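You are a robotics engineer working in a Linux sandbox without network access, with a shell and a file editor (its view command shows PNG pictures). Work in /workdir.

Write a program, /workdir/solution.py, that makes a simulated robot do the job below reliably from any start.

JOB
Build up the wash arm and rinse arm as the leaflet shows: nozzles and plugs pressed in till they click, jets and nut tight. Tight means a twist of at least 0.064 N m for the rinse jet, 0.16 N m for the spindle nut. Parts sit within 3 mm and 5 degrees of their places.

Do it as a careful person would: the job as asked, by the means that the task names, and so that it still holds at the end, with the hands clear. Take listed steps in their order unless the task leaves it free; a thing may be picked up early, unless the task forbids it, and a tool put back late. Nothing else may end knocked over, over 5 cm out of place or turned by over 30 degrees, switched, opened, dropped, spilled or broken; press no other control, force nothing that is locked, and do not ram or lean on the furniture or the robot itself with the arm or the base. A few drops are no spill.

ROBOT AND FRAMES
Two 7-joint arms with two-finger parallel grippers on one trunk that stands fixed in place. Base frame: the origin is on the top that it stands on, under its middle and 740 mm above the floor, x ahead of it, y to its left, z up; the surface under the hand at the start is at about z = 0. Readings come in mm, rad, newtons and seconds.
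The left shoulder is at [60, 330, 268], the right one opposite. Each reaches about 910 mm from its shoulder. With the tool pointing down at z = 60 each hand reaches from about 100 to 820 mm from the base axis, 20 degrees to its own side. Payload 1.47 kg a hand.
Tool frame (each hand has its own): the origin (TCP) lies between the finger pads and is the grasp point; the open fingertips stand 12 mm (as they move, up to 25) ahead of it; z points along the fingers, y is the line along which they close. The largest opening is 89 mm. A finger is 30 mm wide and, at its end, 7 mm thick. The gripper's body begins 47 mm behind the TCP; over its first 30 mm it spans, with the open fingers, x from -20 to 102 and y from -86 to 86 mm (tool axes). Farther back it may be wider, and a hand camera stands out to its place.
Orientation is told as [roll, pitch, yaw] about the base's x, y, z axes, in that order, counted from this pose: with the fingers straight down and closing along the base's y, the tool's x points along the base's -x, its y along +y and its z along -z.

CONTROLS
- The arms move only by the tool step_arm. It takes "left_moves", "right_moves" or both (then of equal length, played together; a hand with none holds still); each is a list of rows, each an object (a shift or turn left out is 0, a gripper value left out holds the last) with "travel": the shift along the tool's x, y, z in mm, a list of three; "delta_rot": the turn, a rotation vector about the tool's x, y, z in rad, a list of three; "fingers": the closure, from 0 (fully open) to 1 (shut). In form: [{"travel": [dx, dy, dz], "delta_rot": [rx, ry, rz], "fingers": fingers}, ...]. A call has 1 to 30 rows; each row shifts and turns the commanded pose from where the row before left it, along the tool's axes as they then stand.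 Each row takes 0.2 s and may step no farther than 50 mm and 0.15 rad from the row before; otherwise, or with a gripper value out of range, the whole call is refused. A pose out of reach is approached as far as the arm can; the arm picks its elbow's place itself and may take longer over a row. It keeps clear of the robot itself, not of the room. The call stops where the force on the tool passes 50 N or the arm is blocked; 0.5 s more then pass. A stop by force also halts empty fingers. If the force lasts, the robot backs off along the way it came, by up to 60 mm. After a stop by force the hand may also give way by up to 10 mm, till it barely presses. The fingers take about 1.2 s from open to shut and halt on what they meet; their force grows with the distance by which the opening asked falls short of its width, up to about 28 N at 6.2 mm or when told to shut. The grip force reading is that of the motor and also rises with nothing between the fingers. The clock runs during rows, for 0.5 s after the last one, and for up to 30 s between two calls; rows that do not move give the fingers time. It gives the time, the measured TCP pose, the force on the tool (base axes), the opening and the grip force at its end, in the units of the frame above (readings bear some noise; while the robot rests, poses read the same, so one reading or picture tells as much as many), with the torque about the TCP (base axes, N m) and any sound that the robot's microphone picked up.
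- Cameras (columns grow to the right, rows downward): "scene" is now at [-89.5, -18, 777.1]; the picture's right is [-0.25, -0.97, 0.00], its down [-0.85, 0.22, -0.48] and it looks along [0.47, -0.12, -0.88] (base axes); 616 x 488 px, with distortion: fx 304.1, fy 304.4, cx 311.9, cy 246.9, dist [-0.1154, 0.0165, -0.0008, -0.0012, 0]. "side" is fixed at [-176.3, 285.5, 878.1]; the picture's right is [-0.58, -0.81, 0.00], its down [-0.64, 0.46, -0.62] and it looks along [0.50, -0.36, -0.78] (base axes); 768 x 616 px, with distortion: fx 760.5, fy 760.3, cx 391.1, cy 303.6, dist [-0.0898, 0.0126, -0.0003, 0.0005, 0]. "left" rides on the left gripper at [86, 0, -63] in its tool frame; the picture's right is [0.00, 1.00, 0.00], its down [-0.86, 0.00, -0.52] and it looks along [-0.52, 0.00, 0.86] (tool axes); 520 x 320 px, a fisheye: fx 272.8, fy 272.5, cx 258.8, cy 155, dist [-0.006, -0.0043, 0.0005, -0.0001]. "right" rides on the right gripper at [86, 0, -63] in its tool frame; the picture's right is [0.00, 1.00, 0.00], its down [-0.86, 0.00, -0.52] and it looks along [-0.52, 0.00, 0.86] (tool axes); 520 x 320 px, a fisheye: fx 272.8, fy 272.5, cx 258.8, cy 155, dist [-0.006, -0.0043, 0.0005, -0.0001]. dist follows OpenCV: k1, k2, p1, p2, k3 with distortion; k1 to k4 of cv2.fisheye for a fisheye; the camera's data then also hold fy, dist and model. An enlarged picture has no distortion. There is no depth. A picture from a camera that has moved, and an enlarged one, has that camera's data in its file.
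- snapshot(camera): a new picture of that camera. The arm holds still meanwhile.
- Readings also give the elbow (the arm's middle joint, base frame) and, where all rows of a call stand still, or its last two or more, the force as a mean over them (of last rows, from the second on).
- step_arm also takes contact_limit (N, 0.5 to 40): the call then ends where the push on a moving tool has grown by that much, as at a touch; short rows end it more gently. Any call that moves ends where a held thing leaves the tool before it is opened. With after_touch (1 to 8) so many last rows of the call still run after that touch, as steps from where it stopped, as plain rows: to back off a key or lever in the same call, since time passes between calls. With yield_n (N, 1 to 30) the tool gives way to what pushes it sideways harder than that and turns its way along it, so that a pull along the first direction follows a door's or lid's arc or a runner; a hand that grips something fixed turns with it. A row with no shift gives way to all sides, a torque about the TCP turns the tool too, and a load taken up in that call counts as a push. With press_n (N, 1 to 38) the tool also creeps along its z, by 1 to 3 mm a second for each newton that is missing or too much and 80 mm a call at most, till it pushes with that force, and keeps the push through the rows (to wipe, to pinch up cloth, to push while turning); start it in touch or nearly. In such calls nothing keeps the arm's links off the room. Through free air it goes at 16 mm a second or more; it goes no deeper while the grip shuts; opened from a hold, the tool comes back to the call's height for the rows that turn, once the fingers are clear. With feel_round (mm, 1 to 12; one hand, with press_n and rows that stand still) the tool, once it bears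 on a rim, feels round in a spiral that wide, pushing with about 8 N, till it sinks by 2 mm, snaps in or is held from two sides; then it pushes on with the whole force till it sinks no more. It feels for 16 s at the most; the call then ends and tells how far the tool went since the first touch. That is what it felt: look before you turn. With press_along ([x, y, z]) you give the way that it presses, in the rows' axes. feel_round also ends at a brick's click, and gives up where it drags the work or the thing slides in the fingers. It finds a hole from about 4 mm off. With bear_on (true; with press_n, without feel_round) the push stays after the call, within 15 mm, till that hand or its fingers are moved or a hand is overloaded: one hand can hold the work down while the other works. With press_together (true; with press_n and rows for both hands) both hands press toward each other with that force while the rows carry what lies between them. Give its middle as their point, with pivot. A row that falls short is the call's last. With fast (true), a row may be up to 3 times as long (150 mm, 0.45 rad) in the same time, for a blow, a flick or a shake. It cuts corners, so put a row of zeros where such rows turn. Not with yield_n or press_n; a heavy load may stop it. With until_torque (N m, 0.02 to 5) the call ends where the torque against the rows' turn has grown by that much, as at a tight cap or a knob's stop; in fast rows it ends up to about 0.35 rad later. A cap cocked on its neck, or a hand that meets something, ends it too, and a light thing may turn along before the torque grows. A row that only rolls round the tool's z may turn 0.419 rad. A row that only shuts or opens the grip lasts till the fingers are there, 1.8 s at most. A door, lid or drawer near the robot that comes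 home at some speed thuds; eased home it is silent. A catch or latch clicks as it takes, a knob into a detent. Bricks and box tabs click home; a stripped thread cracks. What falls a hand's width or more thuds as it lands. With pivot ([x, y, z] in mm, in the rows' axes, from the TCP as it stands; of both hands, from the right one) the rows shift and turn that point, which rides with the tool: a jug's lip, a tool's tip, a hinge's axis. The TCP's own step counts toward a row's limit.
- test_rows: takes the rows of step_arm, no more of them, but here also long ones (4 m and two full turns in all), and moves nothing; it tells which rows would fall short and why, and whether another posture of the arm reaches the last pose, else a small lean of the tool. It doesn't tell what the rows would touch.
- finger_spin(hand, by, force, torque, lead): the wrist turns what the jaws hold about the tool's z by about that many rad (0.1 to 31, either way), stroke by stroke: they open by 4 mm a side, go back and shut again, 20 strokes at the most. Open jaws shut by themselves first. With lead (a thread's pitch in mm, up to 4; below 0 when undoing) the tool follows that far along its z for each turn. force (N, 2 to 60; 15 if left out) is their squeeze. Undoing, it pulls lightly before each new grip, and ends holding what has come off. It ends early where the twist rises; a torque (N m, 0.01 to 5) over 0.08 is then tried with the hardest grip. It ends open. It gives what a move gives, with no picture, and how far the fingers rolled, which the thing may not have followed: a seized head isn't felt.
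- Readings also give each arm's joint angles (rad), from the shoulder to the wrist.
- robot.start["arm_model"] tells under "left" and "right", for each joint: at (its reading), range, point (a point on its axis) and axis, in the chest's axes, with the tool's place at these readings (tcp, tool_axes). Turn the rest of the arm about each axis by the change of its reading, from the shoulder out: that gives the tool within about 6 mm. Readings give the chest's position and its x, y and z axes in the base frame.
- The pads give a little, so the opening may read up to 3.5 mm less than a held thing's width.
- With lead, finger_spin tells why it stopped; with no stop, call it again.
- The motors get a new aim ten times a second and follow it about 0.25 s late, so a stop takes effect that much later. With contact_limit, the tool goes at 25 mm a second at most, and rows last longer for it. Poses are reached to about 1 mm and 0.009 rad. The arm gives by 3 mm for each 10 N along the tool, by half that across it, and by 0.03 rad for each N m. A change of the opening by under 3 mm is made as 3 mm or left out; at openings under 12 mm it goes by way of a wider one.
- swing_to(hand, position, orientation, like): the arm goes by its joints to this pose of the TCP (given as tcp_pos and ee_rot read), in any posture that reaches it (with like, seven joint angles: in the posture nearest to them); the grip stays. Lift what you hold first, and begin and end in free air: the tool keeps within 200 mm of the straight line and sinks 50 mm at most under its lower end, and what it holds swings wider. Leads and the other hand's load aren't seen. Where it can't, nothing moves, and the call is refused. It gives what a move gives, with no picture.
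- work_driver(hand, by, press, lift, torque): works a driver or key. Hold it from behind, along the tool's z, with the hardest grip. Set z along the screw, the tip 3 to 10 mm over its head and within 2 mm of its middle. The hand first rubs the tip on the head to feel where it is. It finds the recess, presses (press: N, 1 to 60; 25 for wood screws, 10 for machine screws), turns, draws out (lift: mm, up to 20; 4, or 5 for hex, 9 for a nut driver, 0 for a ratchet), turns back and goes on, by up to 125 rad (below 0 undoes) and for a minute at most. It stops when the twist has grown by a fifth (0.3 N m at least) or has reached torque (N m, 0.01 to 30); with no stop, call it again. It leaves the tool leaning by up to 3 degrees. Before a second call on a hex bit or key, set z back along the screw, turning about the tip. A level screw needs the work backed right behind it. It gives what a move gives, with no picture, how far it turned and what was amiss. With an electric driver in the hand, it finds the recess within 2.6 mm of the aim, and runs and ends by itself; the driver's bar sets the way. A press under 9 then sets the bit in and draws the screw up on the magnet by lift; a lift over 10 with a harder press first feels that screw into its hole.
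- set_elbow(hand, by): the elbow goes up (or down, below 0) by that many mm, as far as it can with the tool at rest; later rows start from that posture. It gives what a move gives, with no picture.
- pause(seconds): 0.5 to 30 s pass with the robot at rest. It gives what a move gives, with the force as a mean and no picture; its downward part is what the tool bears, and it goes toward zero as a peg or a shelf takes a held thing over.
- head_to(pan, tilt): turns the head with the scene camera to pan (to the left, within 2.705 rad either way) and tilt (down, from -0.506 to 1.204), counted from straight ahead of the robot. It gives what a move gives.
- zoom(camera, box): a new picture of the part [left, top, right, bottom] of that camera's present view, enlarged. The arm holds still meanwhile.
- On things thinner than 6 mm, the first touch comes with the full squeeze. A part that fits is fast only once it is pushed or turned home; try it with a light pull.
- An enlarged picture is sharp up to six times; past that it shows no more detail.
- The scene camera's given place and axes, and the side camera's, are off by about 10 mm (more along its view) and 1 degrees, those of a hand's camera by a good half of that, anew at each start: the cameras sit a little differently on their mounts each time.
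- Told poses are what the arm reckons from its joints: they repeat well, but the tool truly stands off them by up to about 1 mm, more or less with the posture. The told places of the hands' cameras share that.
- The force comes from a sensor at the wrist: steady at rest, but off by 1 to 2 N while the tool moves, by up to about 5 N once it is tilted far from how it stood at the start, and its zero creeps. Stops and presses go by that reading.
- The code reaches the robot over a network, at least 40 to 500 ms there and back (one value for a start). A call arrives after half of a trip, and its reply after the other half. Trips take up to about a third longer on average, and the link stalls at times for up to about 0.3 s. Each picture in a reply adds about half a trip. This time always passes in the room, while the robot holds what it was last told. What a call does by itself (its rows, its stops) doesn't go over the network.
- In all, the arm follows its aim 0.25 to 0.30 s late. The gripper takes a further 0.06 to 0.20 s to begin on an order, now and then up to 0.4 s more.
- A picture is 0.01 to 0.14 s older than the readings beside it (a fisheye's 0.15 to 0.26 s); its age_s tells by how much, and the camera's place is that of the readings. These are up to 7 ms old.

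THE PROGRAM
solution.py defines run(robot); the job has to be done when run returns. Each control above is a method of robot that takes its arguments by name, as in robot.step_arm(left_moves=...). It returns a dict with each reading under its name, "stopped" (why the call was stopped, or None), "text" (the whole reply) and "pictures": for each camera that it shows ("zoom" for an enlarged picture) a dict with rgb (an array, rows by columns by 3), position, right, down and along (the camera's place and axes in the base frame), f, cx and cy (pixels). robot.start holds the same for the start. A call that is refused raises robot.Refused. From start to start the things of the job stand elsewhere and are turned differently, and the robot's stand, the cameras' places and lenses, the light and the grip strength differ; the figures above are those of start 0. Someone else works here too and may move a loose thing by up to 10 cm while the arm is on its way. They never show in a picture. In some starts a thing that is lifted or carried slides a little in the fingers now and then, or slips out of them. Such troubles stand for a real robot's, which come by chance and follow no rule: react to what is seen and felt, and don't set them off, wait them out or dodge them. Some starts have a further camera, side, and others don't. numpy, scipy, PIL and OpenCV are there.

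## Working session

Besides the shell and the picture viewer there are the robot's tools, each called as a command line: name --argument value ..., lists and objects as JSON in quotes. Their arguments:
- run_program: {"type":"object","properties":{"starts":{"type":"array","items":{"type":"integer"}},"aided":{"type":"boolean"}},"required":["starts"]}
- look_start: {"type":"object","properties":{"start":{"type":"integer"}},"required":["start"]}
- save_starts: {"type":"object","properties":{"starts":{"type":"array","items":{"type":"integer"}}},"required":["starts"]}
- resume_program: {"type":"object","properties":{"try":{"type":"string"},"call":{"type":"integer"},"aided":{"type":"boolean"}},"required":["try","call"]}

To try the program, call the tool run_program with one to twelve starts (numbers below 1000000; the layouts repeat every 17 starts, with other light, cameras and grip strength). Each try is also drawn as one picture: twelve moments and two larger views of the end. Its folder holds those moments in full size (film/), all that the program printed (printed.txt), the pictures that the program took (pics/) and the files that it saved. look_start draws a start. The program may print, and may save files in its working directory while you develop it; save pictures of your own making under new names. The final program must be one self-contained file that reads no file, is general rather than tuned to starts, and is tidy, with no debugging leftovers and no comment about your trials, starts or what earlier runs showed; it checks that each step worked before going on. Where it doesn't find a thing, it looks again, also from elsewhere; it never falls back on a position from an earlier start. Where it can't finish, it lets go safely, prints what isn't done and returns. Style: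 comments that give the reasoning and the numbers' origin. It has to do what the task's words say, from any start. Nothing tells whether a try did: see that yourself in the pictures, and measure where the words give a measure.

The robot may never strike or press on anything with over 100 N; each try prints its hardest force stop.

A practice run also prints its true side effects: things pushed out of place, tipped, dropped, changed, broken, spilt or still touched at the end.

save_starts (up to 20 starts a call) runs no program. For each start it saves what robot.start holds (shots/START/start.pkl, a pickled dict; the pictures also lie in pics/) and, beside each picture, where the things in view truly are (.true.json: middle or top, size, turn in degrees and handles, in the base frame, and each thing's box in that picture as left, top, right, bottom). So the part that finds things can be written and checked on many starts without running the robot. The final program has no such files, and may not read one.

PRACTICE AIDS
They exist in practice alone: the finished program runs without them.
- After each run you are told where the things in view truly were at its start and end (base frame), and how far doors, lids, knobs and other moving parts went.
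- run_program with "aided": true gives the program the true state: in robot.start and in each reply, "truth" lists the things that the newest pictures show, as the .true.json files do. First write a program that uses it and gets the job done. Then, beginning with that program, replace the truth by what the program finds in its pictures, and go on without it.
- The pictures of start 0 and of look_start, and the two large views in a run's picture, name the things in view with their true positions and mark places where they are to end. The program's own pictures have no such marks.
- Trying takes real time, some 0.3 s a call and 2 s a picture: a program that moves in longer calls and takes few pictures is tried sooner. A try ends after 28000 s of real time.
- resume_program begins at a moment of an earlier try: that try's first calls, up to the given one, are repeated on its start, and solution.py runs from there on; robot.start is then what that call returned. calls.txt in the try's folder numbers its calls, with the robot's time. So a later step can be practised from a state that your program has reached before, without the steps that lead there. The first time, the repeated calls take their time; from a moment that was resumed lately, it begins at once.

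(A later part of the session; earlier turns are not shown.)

```bash
cd /workdir && ls && wc -l src/*.py && cat src/10_geometry.py src/20_arm.py src/30_bench.py src/35_parts.py
```

```text
dev
pics
runs
shots
solution.py
src
start0
   176 src/10_geometry.py
   145 src/20_arm.py
    19 src/30_bench.py
   183 src/35_parts.py
   311 src/40_motion.py
   300 src/50_vision.py
   164 src/60_looking.py
   211 src/65_scene.py
   260 src/70_grasps.py
   256 src/75_handling.py
   303 src/80_job.py
  2328 total
from functools import lru_cache
from itertools import islice

import cv2
import numpy as np
from scipy import fft, ndimage
from scipy.optimize import least_squares
from scipy.spatial.transform import Rotation

HANDS = ("left", "right")
OTHER = {"left": "right", "right": "left"}
UP = np.array([0.0, 0.0, 1.0])
TOOL_DOWN = np.diag([-1.0, 1.0, -1.0])


class Trouble(Exception):
    """A step didn't work out; it may be tried again after a fresh look."""


class NoWay(Trouble):
    """No posture or path was found; nothing has moved."""


class Dropped(Trouble):
    """A part has left the fingers."""


# ---------------------------------------------------------------- geometry

def norm(v):
    return np.linalg.norm(v, axis=-1)


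def unit(v):
    v = np.asarray(v, float)
    return v / np.maximum(norm(v), 1e-12)[..., None]


def level(v):
    return np.asarray(v) * [1.0, 1.0, 0.0]


def wrap(angle, period=2 * np.pi):
    return (angle + period / 2) % period - period / 2


def heading(v):
    return np.arctan2(v[1], v[0])


def toward(angle):
    return np.array([np.cos(angle), np.sin(angle), 0.0])


def angle_between(a, b):
    return np.arccos(np.clip(unit(a) @ unit(b), -1, 1))


def turn(vector):
    return cv2.Rodrigues(np.array(vector, float))[0]


def turn_of(matrix):
    return Rotation.from_matrix(matrix).as_rotvec()


def shortest_turn(a, b):
    """The least rotation that takes direction a to direction b."""
    axis = np.cross(unit(a), unit(b))
    if norm(axis) < 1e-9:
        axis = np.cross(a, np.eye(3)[np.argmin(np.abs(a))])
    return turn(unit(axis) * angle_between(a, b))


def about_z(a):
    c, s = np.cos(a), np.sin(a)
    m = np.zeros(np.shape(a) + (3, 3))
    m[..., 0, 0], m[..., 0, 1], m[..., 1, 0], m[..., 1, 1], m[..., 2, 2] = c, -s, s, c, 1
    return m


def about_y(a):
    c, s = np.cos(a), np.sin(a)
    m = np.zeros(np.shape(a) + (3, 3))
    m[..., 0, 0], m[..., 0, 2], m[..., 2, 0], m[..., 2, 2], m[..., 1, 1] = c, s, -s, c, 1
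    return m


def aim(yaw, pitch=0.0, roll=0.0):
    """Tool axes, from degrees. At 0 the fingers point down and the camera looks forward;
    a pitch above 0 swings the fingers forward and the camera down, one below 0 lifts the camera."""
    yaw, pitch, roll = np.radians([yaw, pitch, roll])
    return about_z(yaw) @ about_y(-pitch) @ turn([roll, 0, 0]) @ TOOL_DOWN


class Pose:
    """A place p and axes R (as columns). Calling it takes points from its frame to the outer one."""

    def __init__(self, p, R=None):
        self.p = np.array(p, float)
        self.R = np.eye(3) if R is None else np.array(R, float)

    def __call__(self, points):
        return np.asarray(points, float) @ self.R.T + self.p

    def __mul__(self, other):
        return Pose(self(other.p), self.R @ other.R)

    def __add__(self, shift):
        return Pose(self.p + shift, self.R)

    def local(self, points):
        return (np.asarray(points, float) - self.p) @ self.R

    def inverse(self):
        return Pose(-self.R.T @ self.p, self.R.T)

    def turned(self, rotation, pivot):
        return Pose(pivot + rotation @ (self.p - pivot), rotation @ self.R)

    x = property(lambda self: self.R[:, 0])
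    y = property(lambda self: self.R[:, 1])
    z = property(lambda self: self.R[:, 2])


class Solid:
    """A box, or a cylinder along z, between the corners low and high in the frame of a pose."""

    def __init__(self, low, high, pose=None, cylinder=False):
        low, high = np.array(low, float), np.array(high, float)
        self.pose = (pose or Pose([0, 0, 0])) * Pose((low + high) / 2)
        self.half, self.cylinder = np.abs(high - low) / 2, cylinder

    def moved(self, pose):
        return Solid(-self.half, self.half, pose * self.pose, self.cylinder)

    def grown(self, margin):
        return Solid(-self.half - margin, self.half + margin, self.pose, self.cylinder)

    def distance(self, points):
        """Signed distance of points from the surface."""
        c = np.abs(self.pose.local(points))
        if self.cylinder:
            d = [np.hypot(c[..., 0], c[..., 1]) - self.half[0], c[..., 2] - self.half[2]]
        else:
            d = [c[..., i] - self.half[i] for i in range(3)]
        return np.sqrt(sum(np.maximum(e, 0) ** 2 for e in d)) + np.minimum(np.maximum.reduce(d), 0)

    def skin(self, spacing):
        """Points all over the surface."""
        grid = np.stack(np.meshgrid(*[np.linspace(-1, 1, 2 + int(2 * h / spacing)) for h in self.half]), -1).reshape(-1, 3)
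        grid = grid[np.abs(grid).max(1) > 0.999]
        if self.cylinder:
            grid[:, :2] = unit(grid[:, :2]) * np.abs(grid[:, :2]).max(1, keepdims=True)
        return self.pose(grid * self.half)


BALL = unit(Solid([-1, -1, -1], [1, 1, 1]).skin(0.9))      # points all over a ball of radius 1


def cylinder(radius, low, high, pose=None):
    return Solid([-radius, -radius, low], [radius, radius, high], pose, True)


def apart(points, solids, least):
    """Whether all points are at least so far from all solids."""
    points = points.reshape(-1, 3)
    low, high = points.min(0) - least, points.max(0) + least
    for solid in solids:
        reach = np.abs(solid.pose.R) @ solid.half
        if (solid.pose.p - reach < high).all() and (solid.pose.p + reach > low).all():
            near = points[points[:, 2] < solid.pose.p[2] + reach[2] + least]
            if solid.distance(near).min() < least:
                return False
    return True


# ---------------------------------------------------------------- the arms' build

# Offsets from joint to joint, and on to the TCP, with all joints at 0: start["arm_model"] folded back
# to that posture. The joints turn about z and y by turns; the left arm mirrors the right one.
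SHOULDER = {"left": np.array([60.0, 330.0, 268.0]), "right": np.array([60.0, -330.0, 268.0])}
MIRROR = {"left": -1.0, "right": 1.0}
LINK = np.array([[0, 0, 0], [0, 0, 293], [52.5, 0, 0], [-77.5, 0, 342.5], [0, 0, 0], [-76, 0, 97], [0, 0, 149.8]])
JOINT_LOW = np.array([-3.054, -2.024, -3.054, -0.052, -3.054, -1.658, -3.054])
JOINT_HIGH = np.array([3.054, 2.059, 3.054, 3.159, 3.054, 3.106, 3.054])
HALF_TURN = np.diag([-1.0, -1.0, 1.0])

# Balls that cover the links as the head camera shows them: link, centre from that link's joint, radius.
ARM_BALLS = np.array([
    [0, 0, 0, -240, 62], [0, 0, 0, -180, 55], [0, 0, 0, -120, 52], [0, 0, 0, -60, 52], [0, 0, -35, 0, 54],
    [0, 0, 20, 0, 52], [1, 0, 85, 0, 52], [1, 0, 95, 60, 46], [1, 0, 80, 120, 48], [1, 0, 15, 135, 50],
    [1, 0, 0, 190, 48], [2, 0, 0, -55, 48], [2, 35, 5, -15, 54], [2, 52, -30, 0, 48], [3, 0, -80, 0, 56],
    [3, -40, -82, 40, 48], [3, -75, -65, 80, 46], [3, -77, -5, 80, 48], [3, -77, 0, 135, 46], [3, -77, 0, 185, 46],
    [4, 0, -5, -115, 46], [4, 0, -55, -85, 36], [4, 0, -65, -40, 34], [4, 0, -55, 0, 42], [5, 0, 0, 0, 46],
    [5, -40, 0, 0, 46], [5, -76, 0, -20, 46], [5, -76, 0, 25, 44], [5, -76, 0, 70, 42]])

FULL_OPENING = 88.7
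FINGER_HALF = 15.0      # half a finger's width
CAMERA_AT = np.array([86.0, 0.0, -63.0])
CAMERA_AXES = np.array([[0, -0.856, -0.517], [1, 0, 0], [0, -0.517, 0.856]])


def tip_depth(opening):
    """How far the fingertips stand ahead of the TCP, measured by touching the table."""
    return float(np.interp(opening, [30, 40, 55, 70, 80, 88.7], [25.0, 24.2, 22.1, 19.0, 15.9, 12.2]))


def finger_solids(opening):
    """Pad, back plate and knuckle of each finger in the tool frame, as the other hand's camera shows them."""
    tip, y = tip_depth(opening), opening / 2
    return [Solid([-wide, side * (y + inner), tip - back], [wide, side * (y + outer), tip - front])
            for side in (1, -1)
            for wide, inner, outer, front, back in ((FINGER_HALF, 0, 7, 0, 42), (11, 7, 12, 5, 42), (15, 0, 26, 40, 75),
                                                    (8, 26, 43, 48, 100))]


# The gripper's body, the box on its back, the camera and its bracket.
BODY_SOLIDS = [Solid([-22, -50, -80], [30, 50, -47]), Solid([-30, -50, -115], [34, 50, -80]), cylinder(44, -160, -115),
               Solid([-58, -22, -122], [-30, 22, -79]), Solid([72, -15, -100], [111, 15, -63]),
               Solid([30, -8, -128], [84, 8, -86])]


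@lru_cache
def hand_skin(opening):
    """Points all over the hand. All but the fingers' ends are given 3 mm more: they are less well known,
    and swing farther when the tool leans a little."""
    fingers = finger_solids(opening)
    return np.concatenate([s.skin(4) if i % 4 < 2 else s.grown(3).skin(7) for i, s in enumerate(fingers)]
                          + [s.grown(3).skin(9) for s in BODY_SOLIDS])


def hand_balls(opening):
    """A coarse cover of the hand (x, y, z, radius in the tool frame) for moves through free air."""
    tip, y = tip_depth(opening), opening / 2
    balls = [[0, 0, -125, 48], [-42, 0, -100, 30], [92, 0, -81, 27], [55, 0, -107, 22]]
    for side in (1, -1):
        balls += [[3, side * 20, -75, 40], [0, side * (y + 4), tip - 12, 20], [0, side * (y + 10), tip - 42, 24],
                  [0, side * (y + 26), tip - 72, 28]]
    return np.array(balls, float)


def chain(hand, q):
    """The axes of the seven links, and the places of the seven joints and the TCP, for postures q[..., 7]."""
    q = np.asarray(q, float)
    axes, places = [], [np.broadcast_to(SHOULDER[hand], q.shape[:-1] + (3,))]
    for i in range(7):
        step = about_y(q[..., i]) if i % 2 else about_z(MIRROR[hand] * q[..., i])
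        axes.append(axes[-1] @ step if i else step)
        places.append(places[-1] + axes[-1] @ LINK[i])
    return np.stack(axes, -3), np.stack(places, -2)


def tool_pose(hand, q):
    axes, places = chain(hand, q)
    return Pose(places[7], axes[6] @ HALF_TURN)


def jacobian(hand, q):
    axes, places = chain(hand, q)
    a = np.stack([axes[..., i, :, 1] if i % 2 else MIRROR[hand] * axes[..., i, :, 2] for i in range(7)], -2)
    shift = np.cross(a, places[..., 7:, :] - places[..., :7, :]) / 1000
    return np.swapaxes(np.concatenate([shift, a], -1), -1, -2)


def joint_room(q):
    return np.minimum(q - JOINT_LOW, JOINT_HIGH - q).min(-1)


def postures(hand, pose, count=120):
    """The postures that reach a tool pose. With the last joint stepped through its range the wrist's place
    is known; its distance from the shoulder gives the elbow's angle, and the other joints follow."""
    m = MIRROR[hand]
    q7 = np.linspace(JOINT_LOW[6], JOINT_HIGH[6], count)
    R6 = pose.R @ HALF_TURN @ about_z(-m * q7)
    wrist = pose.p - R6 @ (LINK[5] + LINK[6]) - SHOULDER[hand]
    upper, fore = LINK[1] + LINK[2], LINK[3]
    a, b = norm(upper), norm(fore)
    found = []
    with np.errstate(invalid="ignore", divide="ignore"):
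        q4 = (np.arctan2(upper[0], upper[2]) - np.arctan2(fore[0], fore[2])
              + np.arccos((norm(wrist) ** 2 - a * a - b * b) / (2 * a * b)))
        e = about_y(-q4) @ upper + fore
        g = np.einsum("nji,nj->ni", R6, wrist)
        first = np.arcsin(-g[:, 1] / e[:, 0])
        for q5 in (first, wrap(np.pi - first)):
            q6 = wrap(np.arctan2(e[:, 0] * np.cos(q5), e[:, 2]) - np.arctan2(g[:, 0], g[:, 2]))
            R3 = R6 @ about_y(-q6) @ about_z(-q5) @ about_y(-q4)
            for s in (1, -1):
                q1 = np.arctan2(s * R3[:, 1, 2], s * R3[:, 0, 2])
                q3 = np.arctan2(s * R3[:, 2, 1], -s * R3[:, 2, 0])
                q2 = s * np.arccos(R3[:, 2, 2].clip(-1, 1))
                found.append(np.stack([m * q1, q2, m * q3, q4, m * q5, q6, q7], 1))
        q = np.concatenate(found)
        return q[joint_room(q) > 0.12]


def follow(hand, q, goal):
    """The postures that step_arm goes through on a straight move: it takes the least joint motion.
    None where the move would run into a joint's end or out of reach."""
    start = tool_pose(hand, q)
    shift, twist = goal.p - start.p, turn_of(goal.R @ start.R.T)
    steps = 1 + int(max(norm(shift) / 15, norm(twist) / 0.06))
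    path = [np.array(q, float)]
    for share in np.r_[np.arange(1, steps + 1) / steps, 1]:
        now, J = tool_pose(hand, path[-1]), jacobian(hand, path[-1])
        error = np.r_[(start.p + share * shift - now.p) / 1000, turn_of(turn(share * twist) @ start.R @ now.R.T)]
        path.append(path[-1] + J.T @ np.linalg.solve(J @ J.T + 1e-5 * np.eye(6), error))
    path = np.array(path)
    smooth = np.abs(np.diff(path, axis=0)).max() < 0.25 and norm(tool_pose(hand, path[-1]).p - goal.p) < 1
    return path if smooth and joint_room(path).min() > min(0.06, joint_room(path[0]) - 0.005) else None


def arm_balls(hand, q, tool_balls):
    """Centres [..., n, 3] and radii [n] of the balls that cover an arm and what is fixed to its tool."""
    axes, places = chain(hand, q)
    link = ARM_BALLS[:, 0]
    arm = places[..., link, :] + (axes[..., link, :, :] @ (ARM_BALLS[:, 1:4] * [1, MIRROR[hand], 1])[..., None])[..., 0]
    tool = places[..., 7:, :] + tool_balls[:, :3] @ np.swapaxes(axes[..., 6, :, :] @ HALF_TURN, -1, -2)
    return np.concatenate([arm, tool], -2), np.r_[ARM_BALLS[:, 4], tool_balls[:, 3]]


# ---------------------------------------------------------------- the bench

MAT_TOP, RACK_TOP, SOCKET_FLOOR = 8.0, 20.0, 10.0       # a part in a rack's hole sits with its lower end at the last
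CLUTTER_TOP = 44.0      # no loose part stands higher than this

# What is fixed, in the frame of the mat (origin on the table under its middle), measured in calibrated pictures.
MAT = Solid([-170, -340, 0], [170, 340, MAT_TOP])
RACKS = {"left": Solid([-80, 176, MAT_TOP], [70, 320, RACK_TOP]), "right": Solid([-80, -322, MAT_TOP], [15, -230, RACK_TOP])}
RESTS = [Solid([x - 31, y - 5, MAT_TOP], [x + 31, y + 5, 16]) for x, y in ((-130, 20), (-130, -180), (122, 218), (122, -18))]
TABLE = Solid([-900, -1500, -100], [900, 900, 0])
SURROUNDINGS = [
    Solid([-1500, 600, -100], [900, 900, 2000]),                                    # the wall on the left
    Solid([420, -1500, -100], [900, 900, 2000]),                                    # the wall ahead
    Solid([0, -225, -5], [200, 225, 315], Pose([188, 0, 0], about_y(0.52))),        # the leaflet on its stand
    Solid([-400, -1500, 0], [300, -630, 400])]                                      # the next work place
# The head's mast between the arms, in the base frame: the plate that sticks out ahead, the foot, the pole and the head.
MAST = [Solid([-160, -28, 106], [81, 28, 124]), cylinder(52, 0, 106), Solid([-220, -50, 0], [25, 50, 760]),
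        Solid([-260, -110, 700], [-20, 110, 950])]


# ---------------------------------------------------------------- the parts

def ramp(value, low, high):
    return np.clip((value - low) / (high - low), 0, 1)


def ratio(rgb, a, b):
    """The log ratio of two channels: it hardly changes between light and shade. The 8 calms the grain in the dark."""
    return np.log((rgb[..., a] + 8) / (rgb[..., b] + 8))


# How like a colour each pixel is, from 0 to 1, in pictures balanced so that the racks' white is 200.
def bluish(rgb):        # the mat
    return ramp(ratio(rgb, 2, 0), 0.25, 0.6)


def not_bluish(rgb):
    return 1 - bluish(rgb)


def blue(rgb):          # blue over green is 0.4 for the mat and 0.7 for a nozzle
    return ramp(ratio(rgb, 2, 1), 0.47, 0.62)


def red(rgb):           # red over green is 0.2 to 0.4 for yellow and brass, 0.7 for orange and 1.3 for red; less in glare
    return ramp(ratio(rgb, 0, 1), 0.25, 0.55) * ramp(ratio(rgb, 1, 2), 0.6, 0.35)


def orange(rgb):
    return ramp(ratio(rgb, 0, 1), 0.3, 0.55) * ramp(ratio(rgb, 1, 2), 0.15, 0.4)


def golden(rgb):        # brass turns olive where it mirrors the mat
    return ramp(np.abs(ratio(rgb, 0, 1) - 0.1), 0.52, 0.4) * ramp(ratio(rgb, 1, 2), 0.1, 0.45) * ramp(ratio(rgb, 0, 2), -0.1, 0.2)


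def green(rgb):
    return ramp(ratio(rgb, 1, 0), 0.25, 0.55) * ramp(ratio(rgb, 1, 2), 0.0, 0.2)


def black(rgb):
    return ramp(rgb.max(-1), 85, 45) * ramp(np.abs(ratio(rgb, 2, 0)), 0.55, 0.3)


def white(rgb):
    return ramp(rgb.min(-1), 110, 150)


def lathe(profile, at=(0, 0, 0), count=36):
    """Points on a body of revolution, from pairs of radius and height."""
    angles = np.linspace(0, 2 * np.pi, count, endpoint=False)
    return np.concatenate([np.c_[r * np.cos(angles), r * np.sin(angles), np.full(count, h)] for r, h in profile]) + at


def slab(quarter, *heights):
    """Points on a prism, from a quarter of its outline."""
    return np.array([[i * x, j * y, h] for x, y in quarter for i in (1, -1) for j in (1, -1) for h in heights], float)


def end_face(body, side):
    return body[side * body[:, 2] > (side * body[:, 2]).max() - 0.1]


class Feature:
    """Edges to look for: the outline of convex bodies, less what lies behind `front`. `signal` tells the colour
    inside it. With `facing` (+1 or -1) it is a face that shows only from that end of the part."""

    def __init__(self, bodies, signal=None, spacing=1.0, facing=0, front=()):
        self.bodies, self.signal, self.spacing, self.facing, self.front = list(bodies), signal, spacing, facing, list(front)


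class Kind:
    """One kind of part. Its frame has z up along its axis when it is fitted, and the origin in the middle of the
    band that the fingers take it by. Heights are given from its lower end. `bodies` are convex, the main one first."""

    def __init__(self, name, count, colour, band, width, bodies, bore=0.0):
        self.name, self.count, self.colour, self.width, self.bore = name, count, colour, width, bore
        self.middle, self.band = np.mean(band), (band[1] - band[0]) / 2
        self.bodies = [(body if isinstance(body, np.ndarray) else lathe(body)) - UP * self.middle for body in bodies]
        self.points = np.concatenate(self.bodies)
        self.top, self.radius = self.points[:, 2].max(), norm(self.points).max()
        self.solids = [cylinder(norm(b[:, :2]).max(), b[:, 2].min(), b[:, 2].max()) for b in self.bodies]
        self.balls = np.array([[0, 0, 0, self.radius]])
        self.bands = [(0.0, self.band, width)]      # where it can be gripped: the middle along z, half the length, the width
        self.features = [Feature(self.bodies, colour)]
        for side in (1, -1):
            ends = [(side * body[:, 2]).max() for body in self.bodies]
            beyond = [body for body, end in zip(self.bodies, ends) if end > ends[0]]
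            self.features += [Feature([end_face(self.bodies[0], side)], facing=side, front=beyond)]
            self.features += [Feature([end_face(body, side)], facing=side) for body in beyond]
            if bore:
                self.features += [Feature([lathe([(bore / 2, side * (max(ends) - 0.8))])], facing=side)]


class Bar(Kind):
    """A spray arm: a bar along x with holes, and a hub. Its polished sides mirror what is round them, so only the
    edges of its top faces are looked for."""

    def __init__(self, name, quarter, bar, hub, bore, holes):
        super().__init__(name, 1, None, (0, hub[1]), hub[0], [slab(quarter, *bar), [(hub[0] / 2, 0), (hub[0] / 2, hub[1])]], bore)
        self.face, self.half_widths = bar[1] - self.middle, np.array(quarter, float)
        self.rims = {side * x: lathe([(size / 2, self.face)], [side * x, 0, 0]) for x, size in holes for side in (1, -1)}
        self.solids[0] = Solid(self.bodies[0].min(0), self.bodies[0].max(0))
        self.balls = np.array([[x, 0, 0, hub[0] / 2] for x in np.linspace(-0.92, 0.92, 15) * quarter[-1][0]])
        self.features = [Feature([end_face(self.bodies[0], 1)], spacing=4, front=self.bodies[1:]),
                         Feature(self.rims.values(), spacing=1.5), Feature([end_face(self.bodies[1], 1)], spacing=2),
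                         Feature([lathe([(bore / 2, self.top - 0.8)])], spacing=1.5)]


def washer(name, colour, outer, bore, height):
    return Kind(name, 1, colour, (0, height), outer, [[(outer / 2, 0), (outer / 2, height)]], bore)


# All sizes in mm, measured in enlarged pictures of calibrated cameras and by gripping.
SEAL = washer("seal ring", green, 54, 35, 8)
THRUST = washer("thrust washer", white, 46, 13, 8)
SPACER = washer("spacer sleeve", golden, 28, 13, 16)
TOP_WASHER = washer("top washer", orange, 32, 13, 8)
BUSH = Kind("bearing bush", 1, black, (22, 31), 38, [[(19, 22.3), (19, 30.7)], [(9, 0), (10, 1), (10, 22.3)]], 13)
NOZZLE = Kind("wash nozzle", 6, blue, (10, 21.5), 20.8, [[(10.4, 10), (10.4, 21.5), (6, 26)], [(3.6, 0), (5.1, 1.5), (5.1, 10)]])
PLUG = Kind("end plug", 2, red, (10.5, 25), 25, [[(12.1, 10.5), (12.1, 24.6), (10.7, 26)], [(5.5, 0), (7, 1.5), (7, 10.5)]])
JET = Kind("rinse jet", 4, golden, (8.5, 19.5), 21,
           [[(10.4, 8.5), (10.4, 19), (9, 20.5)], [(3, 0), (4, 2.5), (4, 8.5)], [(4.8, 20.5), (4, 25)]])
NUT = Kind("spindle nut", 1, black, (12.5, 25), 35.7, [[(17.8, 12.5), (17.8, 25)], [(11.5, 0), (11.5, 12.5)]])
for stemmed in (BUSH, NOZZLE, PLUG, JET, NUT):      # the second body is the stem
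    stemmed.bands.append((stemmed.solids[1].pose.p[2], stemmed.solids[1].half[2] - 1, 2 * stemmed.solids[1].half[0]))
LOBES = [(12.1, 7), (17.4, 1.9)]        # the nut's knob is a star: three bars with pointed ends and a chamfered top
STAR = [np.r_[slab(LOBES, -6, 5.6), slab(0.95 * np.array(LOBES), 6.4)] @ about_z(k * np.pi / 3) for k in range(3)]
NUT.features = [Feature(STAR, black)] + [Feature([end_face(b, side) for b in STAR], facing=side) for side in (1, -1)]
WASH_ARM = Bar("wash arm", [(0, 24), (184, 17.6), (191, 15), (196, 9), (198, 0)], (0, 20), (58, 26), 21,
               [(60, 11), (100, 11), (140, 11), (180, 14.6)])
RINSE_ARM = Bar("rinse arm", [(0, 11.2), (144, 9.6), (149, 8), (152, 4.5), (153, 0)], (1, 17), (42, 18), 13, [(70, 9), (135, 9)])
ARMS = (WASH_ARM, RINSE_ARM)
SMALL_KINDS = (SEAL, THRUST, SPACER, TOP_WASHER, BUSH, NOZZLE, PLUG, JET, NUT)

# The manifold's origin is on the table under its axis, so its heights are those of the base frame.
MANIFOLD = Kind("manifold", 1, None, (0, 0), 140, [
    [(69.4, 8), (69.4, 19.3)], [(34.4, 28.8), (30, 39)], [(16.5, 39), (16.5, 46), (15, 47.5)], [(6, 48), (6, 132.4)],
    [(4, 132.4), (4, 145.5), (3.2, 146.4)]])
MANIFOLD.solids += [cylinder(62.5, 19, 25), cylinder(48, 19, 29)]       # the bolts' heads, and the foot's slope
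MANIFOLD.features = [Feature([lathe([(69.4, 19.3)], count=90)], spacing=3, front=MANIFOLD.bodies[1:]),
                     Feature([lathe([(5.4, 24.1)], 57 * toward(np.pi / 4 + k * np.pi / 2)) for k in range(4)], spacing=2,
                             front=MANIFOLD.bodies[1:]),
                     Feature([lathe([(30, 39.2)], count=60)], spacing=2, front=MANIFOLD.bodies[2:]),
                     Feature(MANIFOLD.bodies[3:], spacing=1.5)]


class Part:
    """A part where it was last seen or put. `close` tells that a hand's camera has measured it there."""

    def __init__(self, kind, pose, share=1.0, close=False):
        self.kind, self.pose, self.share, self.close = kind, pose, share, close
        self.carried = []       # the parts that are fitted to it

    def move(self, pose):
        for part in self.carried:
            part.move(pose * self.pose.inverse() * part.pose)
        self.pose = pose

    def heights(self):
        z = self.pose(self.kind.points)[:, 2]
        return z.min(), z.max()

    def bounds(self):
        """Solids that surely hold the part. From the head alone, it isn't sure which way a turned part lies."""
        if self.close or self.kind in ARMS or len(self.kind.bodies) == 1:
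            return [solid.grown(1 if self.close else 4) for solid in self.solids()]
        low, high = self.heights()
        return [cylinder(self.kind.radius + 3, low - 4, high + 5, Pose(level(self.pose.p)))]

    def bodies(self):
        return [self.pose(body) for body in self.kind.bodies]

    def solids(self):
        return [solid.moved(self.pose) for solid in self.kind.solids]

    def tilt(self):
        return np.degrees(angle_between(self.pose.z, UP))

    def __repr__(self):  #DEV
        return f"{self.kind.name.split()[-1] if self.kind in (NOZZLE, PLUG, JET, NUT, BUSH) else self.kind.name.split()[0]}{np.round(self.pose.p, 1)} t{self.tilt():.0f} a{np.degrees(heading(self.pose.z if self.tilt() > 30 and self.tilt() < 150 else self.pose.x)):.0f} s{self.share:.2f}{'' if self.close else '?'}"  #DEV
```

```bash
cd /workdir && cat src/40_motion.py
```

```text
# ---------------------------------------------------------------- planning moves

NO_BALLS = np.zeros((0, 4))
FIRST_MOVING, FIRST_ELBOW, FIRST_WRIST, FIRST_TOOL = 4, 11, 20, len(ARM_BALLS)     # places in the list of an arm's balls
JOINT_WEIGHT = np.array([1.0, 1.2, 0.8, 1.0, 0.6, 0.6, 0.3])
EASY_POSTURE = np.array([0.3, -0.1, 0.0, 2.0, 0.0, 1.3, 0.0])       # elbow up, hand down in front
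# The hand high up ahead of its own shoulder. The first of these hides least from the head, the last needs least room.
PARKING = np.array([[q, -0.25, 0.05 - q, 1.75, 0.0, 1.55, 0.0] for q in (0.55, 0.3, 0.1, -0.1, -0.3)])


class Space:
    """The room that one arm has while the other stands still.

    The whole arm keeps clear of the `room` and the `work`, and stays above all loose parts. Near the parts (`close`)
    the hand itself is left out of that, as its true shape is checked against them."""

    def __init__(self, hand, tool_balls, room, work, other_balls):
        self.hand, self.tool_balls, self.room, self.work = hand, tool_balls, room, work
        self.other, self.other_radii = other_balls

    def margins(self, centres, radii):
        """How far each ball is from the nearest thing, less the margin that it is given."""
        least = centres[..., 2] - CLUTTER_TOP - 6
        for solid in self.room + self.work:
            least = np.minimum(least, solid.distance(centres) - 14)
        return least - radii

    def clearance(self, q, close=False):
        centres, radii = arm_balls(self.hand, q, self.tool_balls)
        moving = slice(FIRST_MOVING, FIRST_TOOL if close else None)
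        c, r = centres[..., moving, :], radii[moving]
        least = np.minimum(self.margins(c, r).min(-1), self.between(c, r, self.other, self.other_radii) - 15)
        for solid in self.room:     # the arm picks its elbow's place itself, so elbow and forearm get more room
            least = np.minimum(least, (solid.distance(centres[..., FIRST_ELBOW:FIRST_WRIST + 4, :])
                                       - radii[FIRST_ELBOW:FIRST_WRIST + 4]).min(-1) - 25)
        if close:       # the hand may come near the other hand, but not near the other arm
            least = np.minimum(least, self.between(centres[..., FIRST_TOOL:, :], radii[FIRST_TOOL:],
                                                   self.other[:FIRST_TOOL], self.other_radii[:FIRST_TOOL]) - 12)
        own = self.between(centres[..., FIRST_WRIST:, :], radii[FIRST_WRIST:], centres[..., :FIRST_ELBOW, :], radii[:FIRST_ELBOW])
        folded = self.between(centres[..., FIRST_TOOL:, :], radii[FIRST_TOOL:],
                              centres[..., FIRST_ELBOW:FIRST_WRIST + 1, :], radii[FIRST_ELBOW:FIRST_WRIST + 1])
        return np.minimum(least, np.minimum(own, folded) - 10)

    @staticmethod
    def between(a, a_radii, b, b_radii):
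        squares = (a * a).sum(-1)[..., :, None] + (b * b).sum(-1)[..., None, :] - 2 * a @ np.swapaxes(b, -1, -2)
        return (np.sqrt(np.maximum(squares, 0)) - a_radii[:, None] - b_radii).min((-1, -2))

    def above(self, pose):
        """The pose, raised till the tool is in free air."""
        rises = np.arange(40, 230, 10)
        free = self.margins(pose(self.tool_balls[:, :3]) + rises[:, None, None] * UP, self.tool_balls[:, 3]).min(-1) > 4
        return pose + rises[free.argmax() if free.any() else -1] * UP

    def costs(self, q, near):
        """How poor postures are: far from `near`, awkward, cramped, near a joint's end or near a singularity."""
        room = self.clearance(q, close=True)
        agility = np.linalg.svd(jacobian(self.hand, q), compute_uv=False)[..., -1]
        return (0.3 * norm((q - near) * JOINT_WEIGHT) + 0.6 * norm(((q - EASY_POSTURE) * JOINT_WEIGHT)[..., :6])
                + np.where(room > -3, np.maximum(25 - room, 0) / 15, np.inf)
                + 4 * np.maximum(0.45 - joint_room(q), 0) + 25 * np.maximum(0.09 - agility, 0))

    def line(self, q, poses, close=True):
        """The posture after straight moves through the poses, or None where the arm can't make them."""
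        floor = min(-5.0 if close else 0.0, float(self.clearance(q, close)) - 0.5)
        for pose in poses:
            path = follow(self.hand, q, pose)
            if path is None or self.clearance(path, close).min() < floor:
                return None
            q = path[-1]
        return q

    def entry(self, poses, near):
        """A posture in free air at poses[0] from which straight moves lead through the rest, and its cost."""
        q = postures(self.hand, poses[-1])
        q = q[(np.abs(q[:, 0]) < 2.6) & (np.abs(q[:, 2]) < 2.4) & (q[:, 3] > 0.55)]
        costs, tried = self.costs(q, near) if len(q) else [], []
        for i in np.argsort(costs):
            if costs[i] == np.inf or len(tried) == 5:
                break
            if all(np.abs(q[i] - other).max() > 0.2 for other in tried):
                start = self.line(q[i], poses[-2::-1])
                if start is not None and self.clearance(start) > 2.5:
                    return start, costs[i]
                tried.append(q[i])
        return None, np.inf

    def free(self, a, b, floor):
        steps = 2 + int(np.abs((b - a) * JOINT_WEIGHT).sum() / 0.035)
        return self.clearance(np.linspace(a, b, steps)).min() >= floor

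    def path(self, start, goal, rng):
        """Postures to swing through, each leg straight in the joints (two trees grown at random till they meet)."""
        floor = min(0.0, float(self.clearance(start)) - 2)
        if self.free(start, goal, floor):
            return [goal]
        trees = [([start], [-1]), ([goal], [-1])]
        for count in range(1500):
            grown, met = trees[count % 2], trees[1 - count % 2]
            spread = 0.25 + min(count, 300) / 300
            wish = np.clip(start + rng.random() * (goal - start) + rng.normal(size=7) * spread, JOINT_LOW + 0.15, JOINT_HIGH - 0.15)
            i = int(norm((np.array(grown[0]) - wish) * JOINT_WEIGHT).argmin())
            step = wish - grown[0][i]
            new = grown[0][i] + step * min(1, rng.uniform(0.15, 0.8) / norm(step * JOINT_WEIGHT))
            if self.clearance(new) < max(floor, -3) or not self.free(grown[0][i], new, floor):
                continue
            grown[0].append(new)
            grown[1].append(i)
            j = int(norm((np.array(met[0]) - new) * JOINT_WEIGHT).argmin())
            if self.free(new, met[0][j], floor):
                legs = self.branch(grown, len(grown[0]) - 1)[::-1] + self.branch(met, j)
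                return self.shortened(legs[::-1] if count % 2 else legs, floor)
        return None

    @staticmethod
    def branch(tree, i):
        nodes = []
        while i >= 0:
            nodes.append(tree[0][i])
            i = tree[1][i]
        return nodes

    def shortened(self, legs, floor):
        kept, i = [], 0
        while i < len(legs) - 1:
            i = next(j for j in range(len(legs) - 1, i, -1) if j == i + 1 or self.free(legs[i], legs[j], floor))
            kept.append(legs[i])
        return kept


# ---------------------------------------------------------------- the robot

STILL = {"travel": [0, 0, 0]}


def rows_between(start, goal, step):
    """The rows of a straight move, each of at most `step` mm, and turning in proportion."""
    twist = turn_of(start.R.T @ goal.R)
    count = 1 + int(max(norm(goal.p - start.p), 320 * norm(twist)) / step)
    return [{"travel": (turn(twist * k / count).T @ start.local(goal.p) / count).tolist(), "delta_rot": (twist / count).tolist()}
            for k in range(count)]


class Rig:
    """The robot's controls in the base frame, with every move checked against the room first."""

    def __init__(self, robot):
        self.robot, self.state = robot, robot.start
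        self.room, self.work = list(MAST), []               # what the arms keep clear of: the fixed and the built
        self.load = {hand: NO_BALLS for hand in HANDS}      # balls round what a hand carries, in its tool frame
        self.axes = {hand: self.pose(hand).R for hand in HANDS}     # as commanded; the measured ones lag by up to 0.01 rad
        self.rng = np.random.default_rng(0)
        self.heard = ""

    def call(self, control, **arguments):
        """A stop at a force or twist that was asked for is an outcome; any other stop is trouble."""
        reply = getattr(self.robot, control)(**arguments)
        if "left_tcp_pos" in reply:
            self.state = reply
        for hand in HANDS:
            for row in arguments.get(hand + "_moves", ()):
                self.axes[hand] = self.axes[hand] @ turn(row.get("delta_rot", [0, 0, 0]))
            if reply.get("stopped") or arguments.get("hand") == hand:
                self.axes[hand] = self.pose(hand).R
        self.heard += "".join(line for line in reply["text"].splitlines() if line.startswith("heard"))
        stopped = reply.get("stopped") or ""
        if "left the tool" in stopped:
            raise Dropped(stopped)
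        if stopped and "as was asked" not in stopped and control != "finger_spin" and "feel_round" not in arguments:
            raise Trouble(stopped)
        return reply

    def pose(self, hand):
        return Pose(self.state[hand + "_tcp_pos"], Rotation.from_euler("xyz", self.state[hand + "_ee_rot"]).as_matrix() @ TOOL_DOWN)

    def joints(self, hand):
        return np.array(self.state[hand + "_joint angles"], float)

    def opening(self, hand):
        return self.state[hand + "_gripper_width"]

    def force(self, hand):
        return np.array(self.state.get(hand + "_mean force", self.state[hand + "_contact_force"]), float)

    def tool_balls(self, hand):
        return np.concatenate([hand_balls(self.opening(hand)), self.load[hand]])

    def space(self, hand, tool_balls=None, alone=False):
        """With `alone`, the other arm is taken to be parked."""
        other = OTHER[hand]
        balls = arm_balls(other, self.parking(other) if alone else self.joints(other), self.tool_balls(other))
        return Space(hand, self.tool_balls(hand) if tool_balls is None else tool_balls, self.room, self.work, balls)

    def play(self, hand, rows, **options):
        """Gives whether the rows ended at a touch."""
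        return any(self.call("step_arm", **{hand + "_moves": rows[first:first + 30]}, **options)["stopped"]
                   for first in range(0, len(rows), 30))

    def rows(self, hand, poses, step):
        """The rows of straight moves through some poses."""
        lag = Pose([0, 0, 0], self.pose(hand).R.T @ self.axes[hand])
        way = [pose * lag for pose in (self.pose(hand), *poses)]
        return [row for a, b in zip(way, way[1:]) for row in rows_between(a, b, step)]

    def move(self, hand, poses, step, **options):
        if self.space(hand).line(self.joints(hand), poses) is None:
            raise NoWay(f"the {hand} arm has no room for a straight move")
        return self.play(hand, self.rows(hand, poses, step), **options)

    def shift(self, hand, by, step=45.0, **options):
        return self.play(hand, self.rows(hand, [self.pose(hand) + by], step), **options)

    def shift_both(self, shifts):
        """Small shifts of both hands at once, with a rest after them so that the forces read true."""
        self.call("step_arm", **{hand + "_moves": [{"travel": (self.axes[hand].T @ shifts[hand] / 2).tolist()}] * 2 + [STILL] * 2
                                 for hand in HANDS})

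    def settle(self, hand, goal):
        """Along each of the base's axes the tool sticks, and then slips by a millimetre or 0.009 rad. The readings
        show where that leaves it, so it is nudged along those axes where another such step brings it nearer."""
        for _ in range(4):
            now = self.pose(hand)
            shift, twist = goal.p - now.p, turn_of(goal.R @ now.R.T)
            shift, twist = shift * (np.abs(shift) > [0.6, 0.6, 0.8]), twist * (np.abs(twist) > 0.008)
            if not shift.any() and not twist.any():
                break
            self.play(hand, self.rows(hand, [Pose(now.p + shift, turn(twist) @ now.R)], 12) + [STILL])

    def feel(self, hand, way, length, wary=(), step=4.0, limit=3.0):
        """Goes along a direction till the tool touches something, and gives whether it did. Within 3 mm of the
        distances `wary` it creeps by 1 mm a row, as a stop takes effect a quarter of a second late."""
        steps = []
        while sum(steps) < length - 0.01:
            gone = sum(steps)
            steps.append(min(max(min([at - 3 - gone for at in wary if gone < at + 3] + [step]), 1), length - gone))
        way = self.axes[hand].T @ way
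        return self.play(hand, [{"travel": (way * step).tolist()} for step in steps], contact_limit=limit)

    def rest(self, hand, rows=2, **options):
        return self.play(hand, [STILL] * rows, **options)

    def fingers(self, hand, opening):
        if abs(opening - self.opening(hand)) > 1:
            self.play(hand, [{"fingers": float(np.clip(1 - opening / FULL_OPENING, 0, 1))}])

    def swing(self, hand, goal):
        """Goes through free air to a posture."""
        for _ in range(3):
            legs = self.space(hand).path(self.joints(hand), goal, self.rng)
            if legs is None:
                break
            try:
                for leg in legs:
                    self.swing_leg(hand, leg)
                return
            except self.robot.Refused:
                continue
        raise NoWay(f"the {hand} arm finds no path")

    def swing_leg(self, hand, goal, longest=0.7):
        """swing_to takes a short leg straight in the joints, as it was checked; on a long one it may pick a way of
        its own or refuse. So legs are cut up, and more finely where one is refused."""
        start = self.joints(hand)
        count = int(np.ceil(np.abs((goal - start) * [1, 1, 1, 1, 1, 1, 0.5]).max() / longest - 0.01))
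        for q in np.linspace(start, goal, count + 1)[1:]:
            pose = tool_pose(hand, q)
            try:
                self.call("swing_to", hand=hand, position=pose.p.tolist(), like=q.tolist(),
                          orientation=Rotation.from_matrix(pose.R @ TOOL_DOWN).as_euler("xyz").tolist())
            except self.robot.Refused:
                if longest < 0.2:
                    raise
                return self.swing_leg(hand, goal, longest / 2)

    def go(self, hand, *poses, step=45.0):
        """Goes through free air to the first pose, in a posture from which straight moves lead through the others.
        It goes straight, or up, across and down, where that is safe and leaves the arm about as well placed as a swing would."""
        space, now = self.space(hand), self.joints(hand)
        start, cost = space.entry(poses, now)
        ends = [self.pose(hand), poses[0]]
        top = max(pose.p[2] for pose in ends)
        for way in [ends[1:]] + [[*(pose + UP * (z - pose.p[2]) for pose in ends), ends[1]] for z in (top, top + 90)]:
            first = space.line(now, way, close=False)
            last = None if first is None else space.line(first, poses[1:])
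            if last is not None and space.costs(last, now) < cost + 0.6:
                self.play(hand, self.rows(hand, way, step))
                return
        if start is None:
            raise NoWay(f"the {hand} arm has no posture for this")
        self.swing(hand, start)

    def rise(self, hand):
        """Goes straight up into free air, or as far toward it as the arm can."""
        space, now = self.space(hand), self.pose(hand)
        if space.margins(now(space.tool_balls[:, :3]), space.tool_balls[:, 3]).min() < 0:
            for height in np.arange(space.above(now).p[2] - now.p[2], 0, -8):
                if space.line(self.joints(hand), [now + height * UP]) is not None:
                    self.shift(hand, height * UP, 25)
                    return

    def parking(self, hand):
        postures = PARKING + np.eye(7)[6] * np.clip(self.joints(hand)[6], -2.5, 2.5)
        space = Space(hand, self.tool_balls(hand), self.room, self.work, (SHOULDER[OTHER[hand]][None], np.zeros(1)))
        return postures[np.minimum(space.clearance(postures), 1).argmax()]

    def park(self, hand):
        """Takes an arm out of the other's way and out of the head's view."""
        if np.abs(self.joints(hand) - self.parking(hand)).max() > 0.1:
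            self.swing(hand, self.parking(hand))
```

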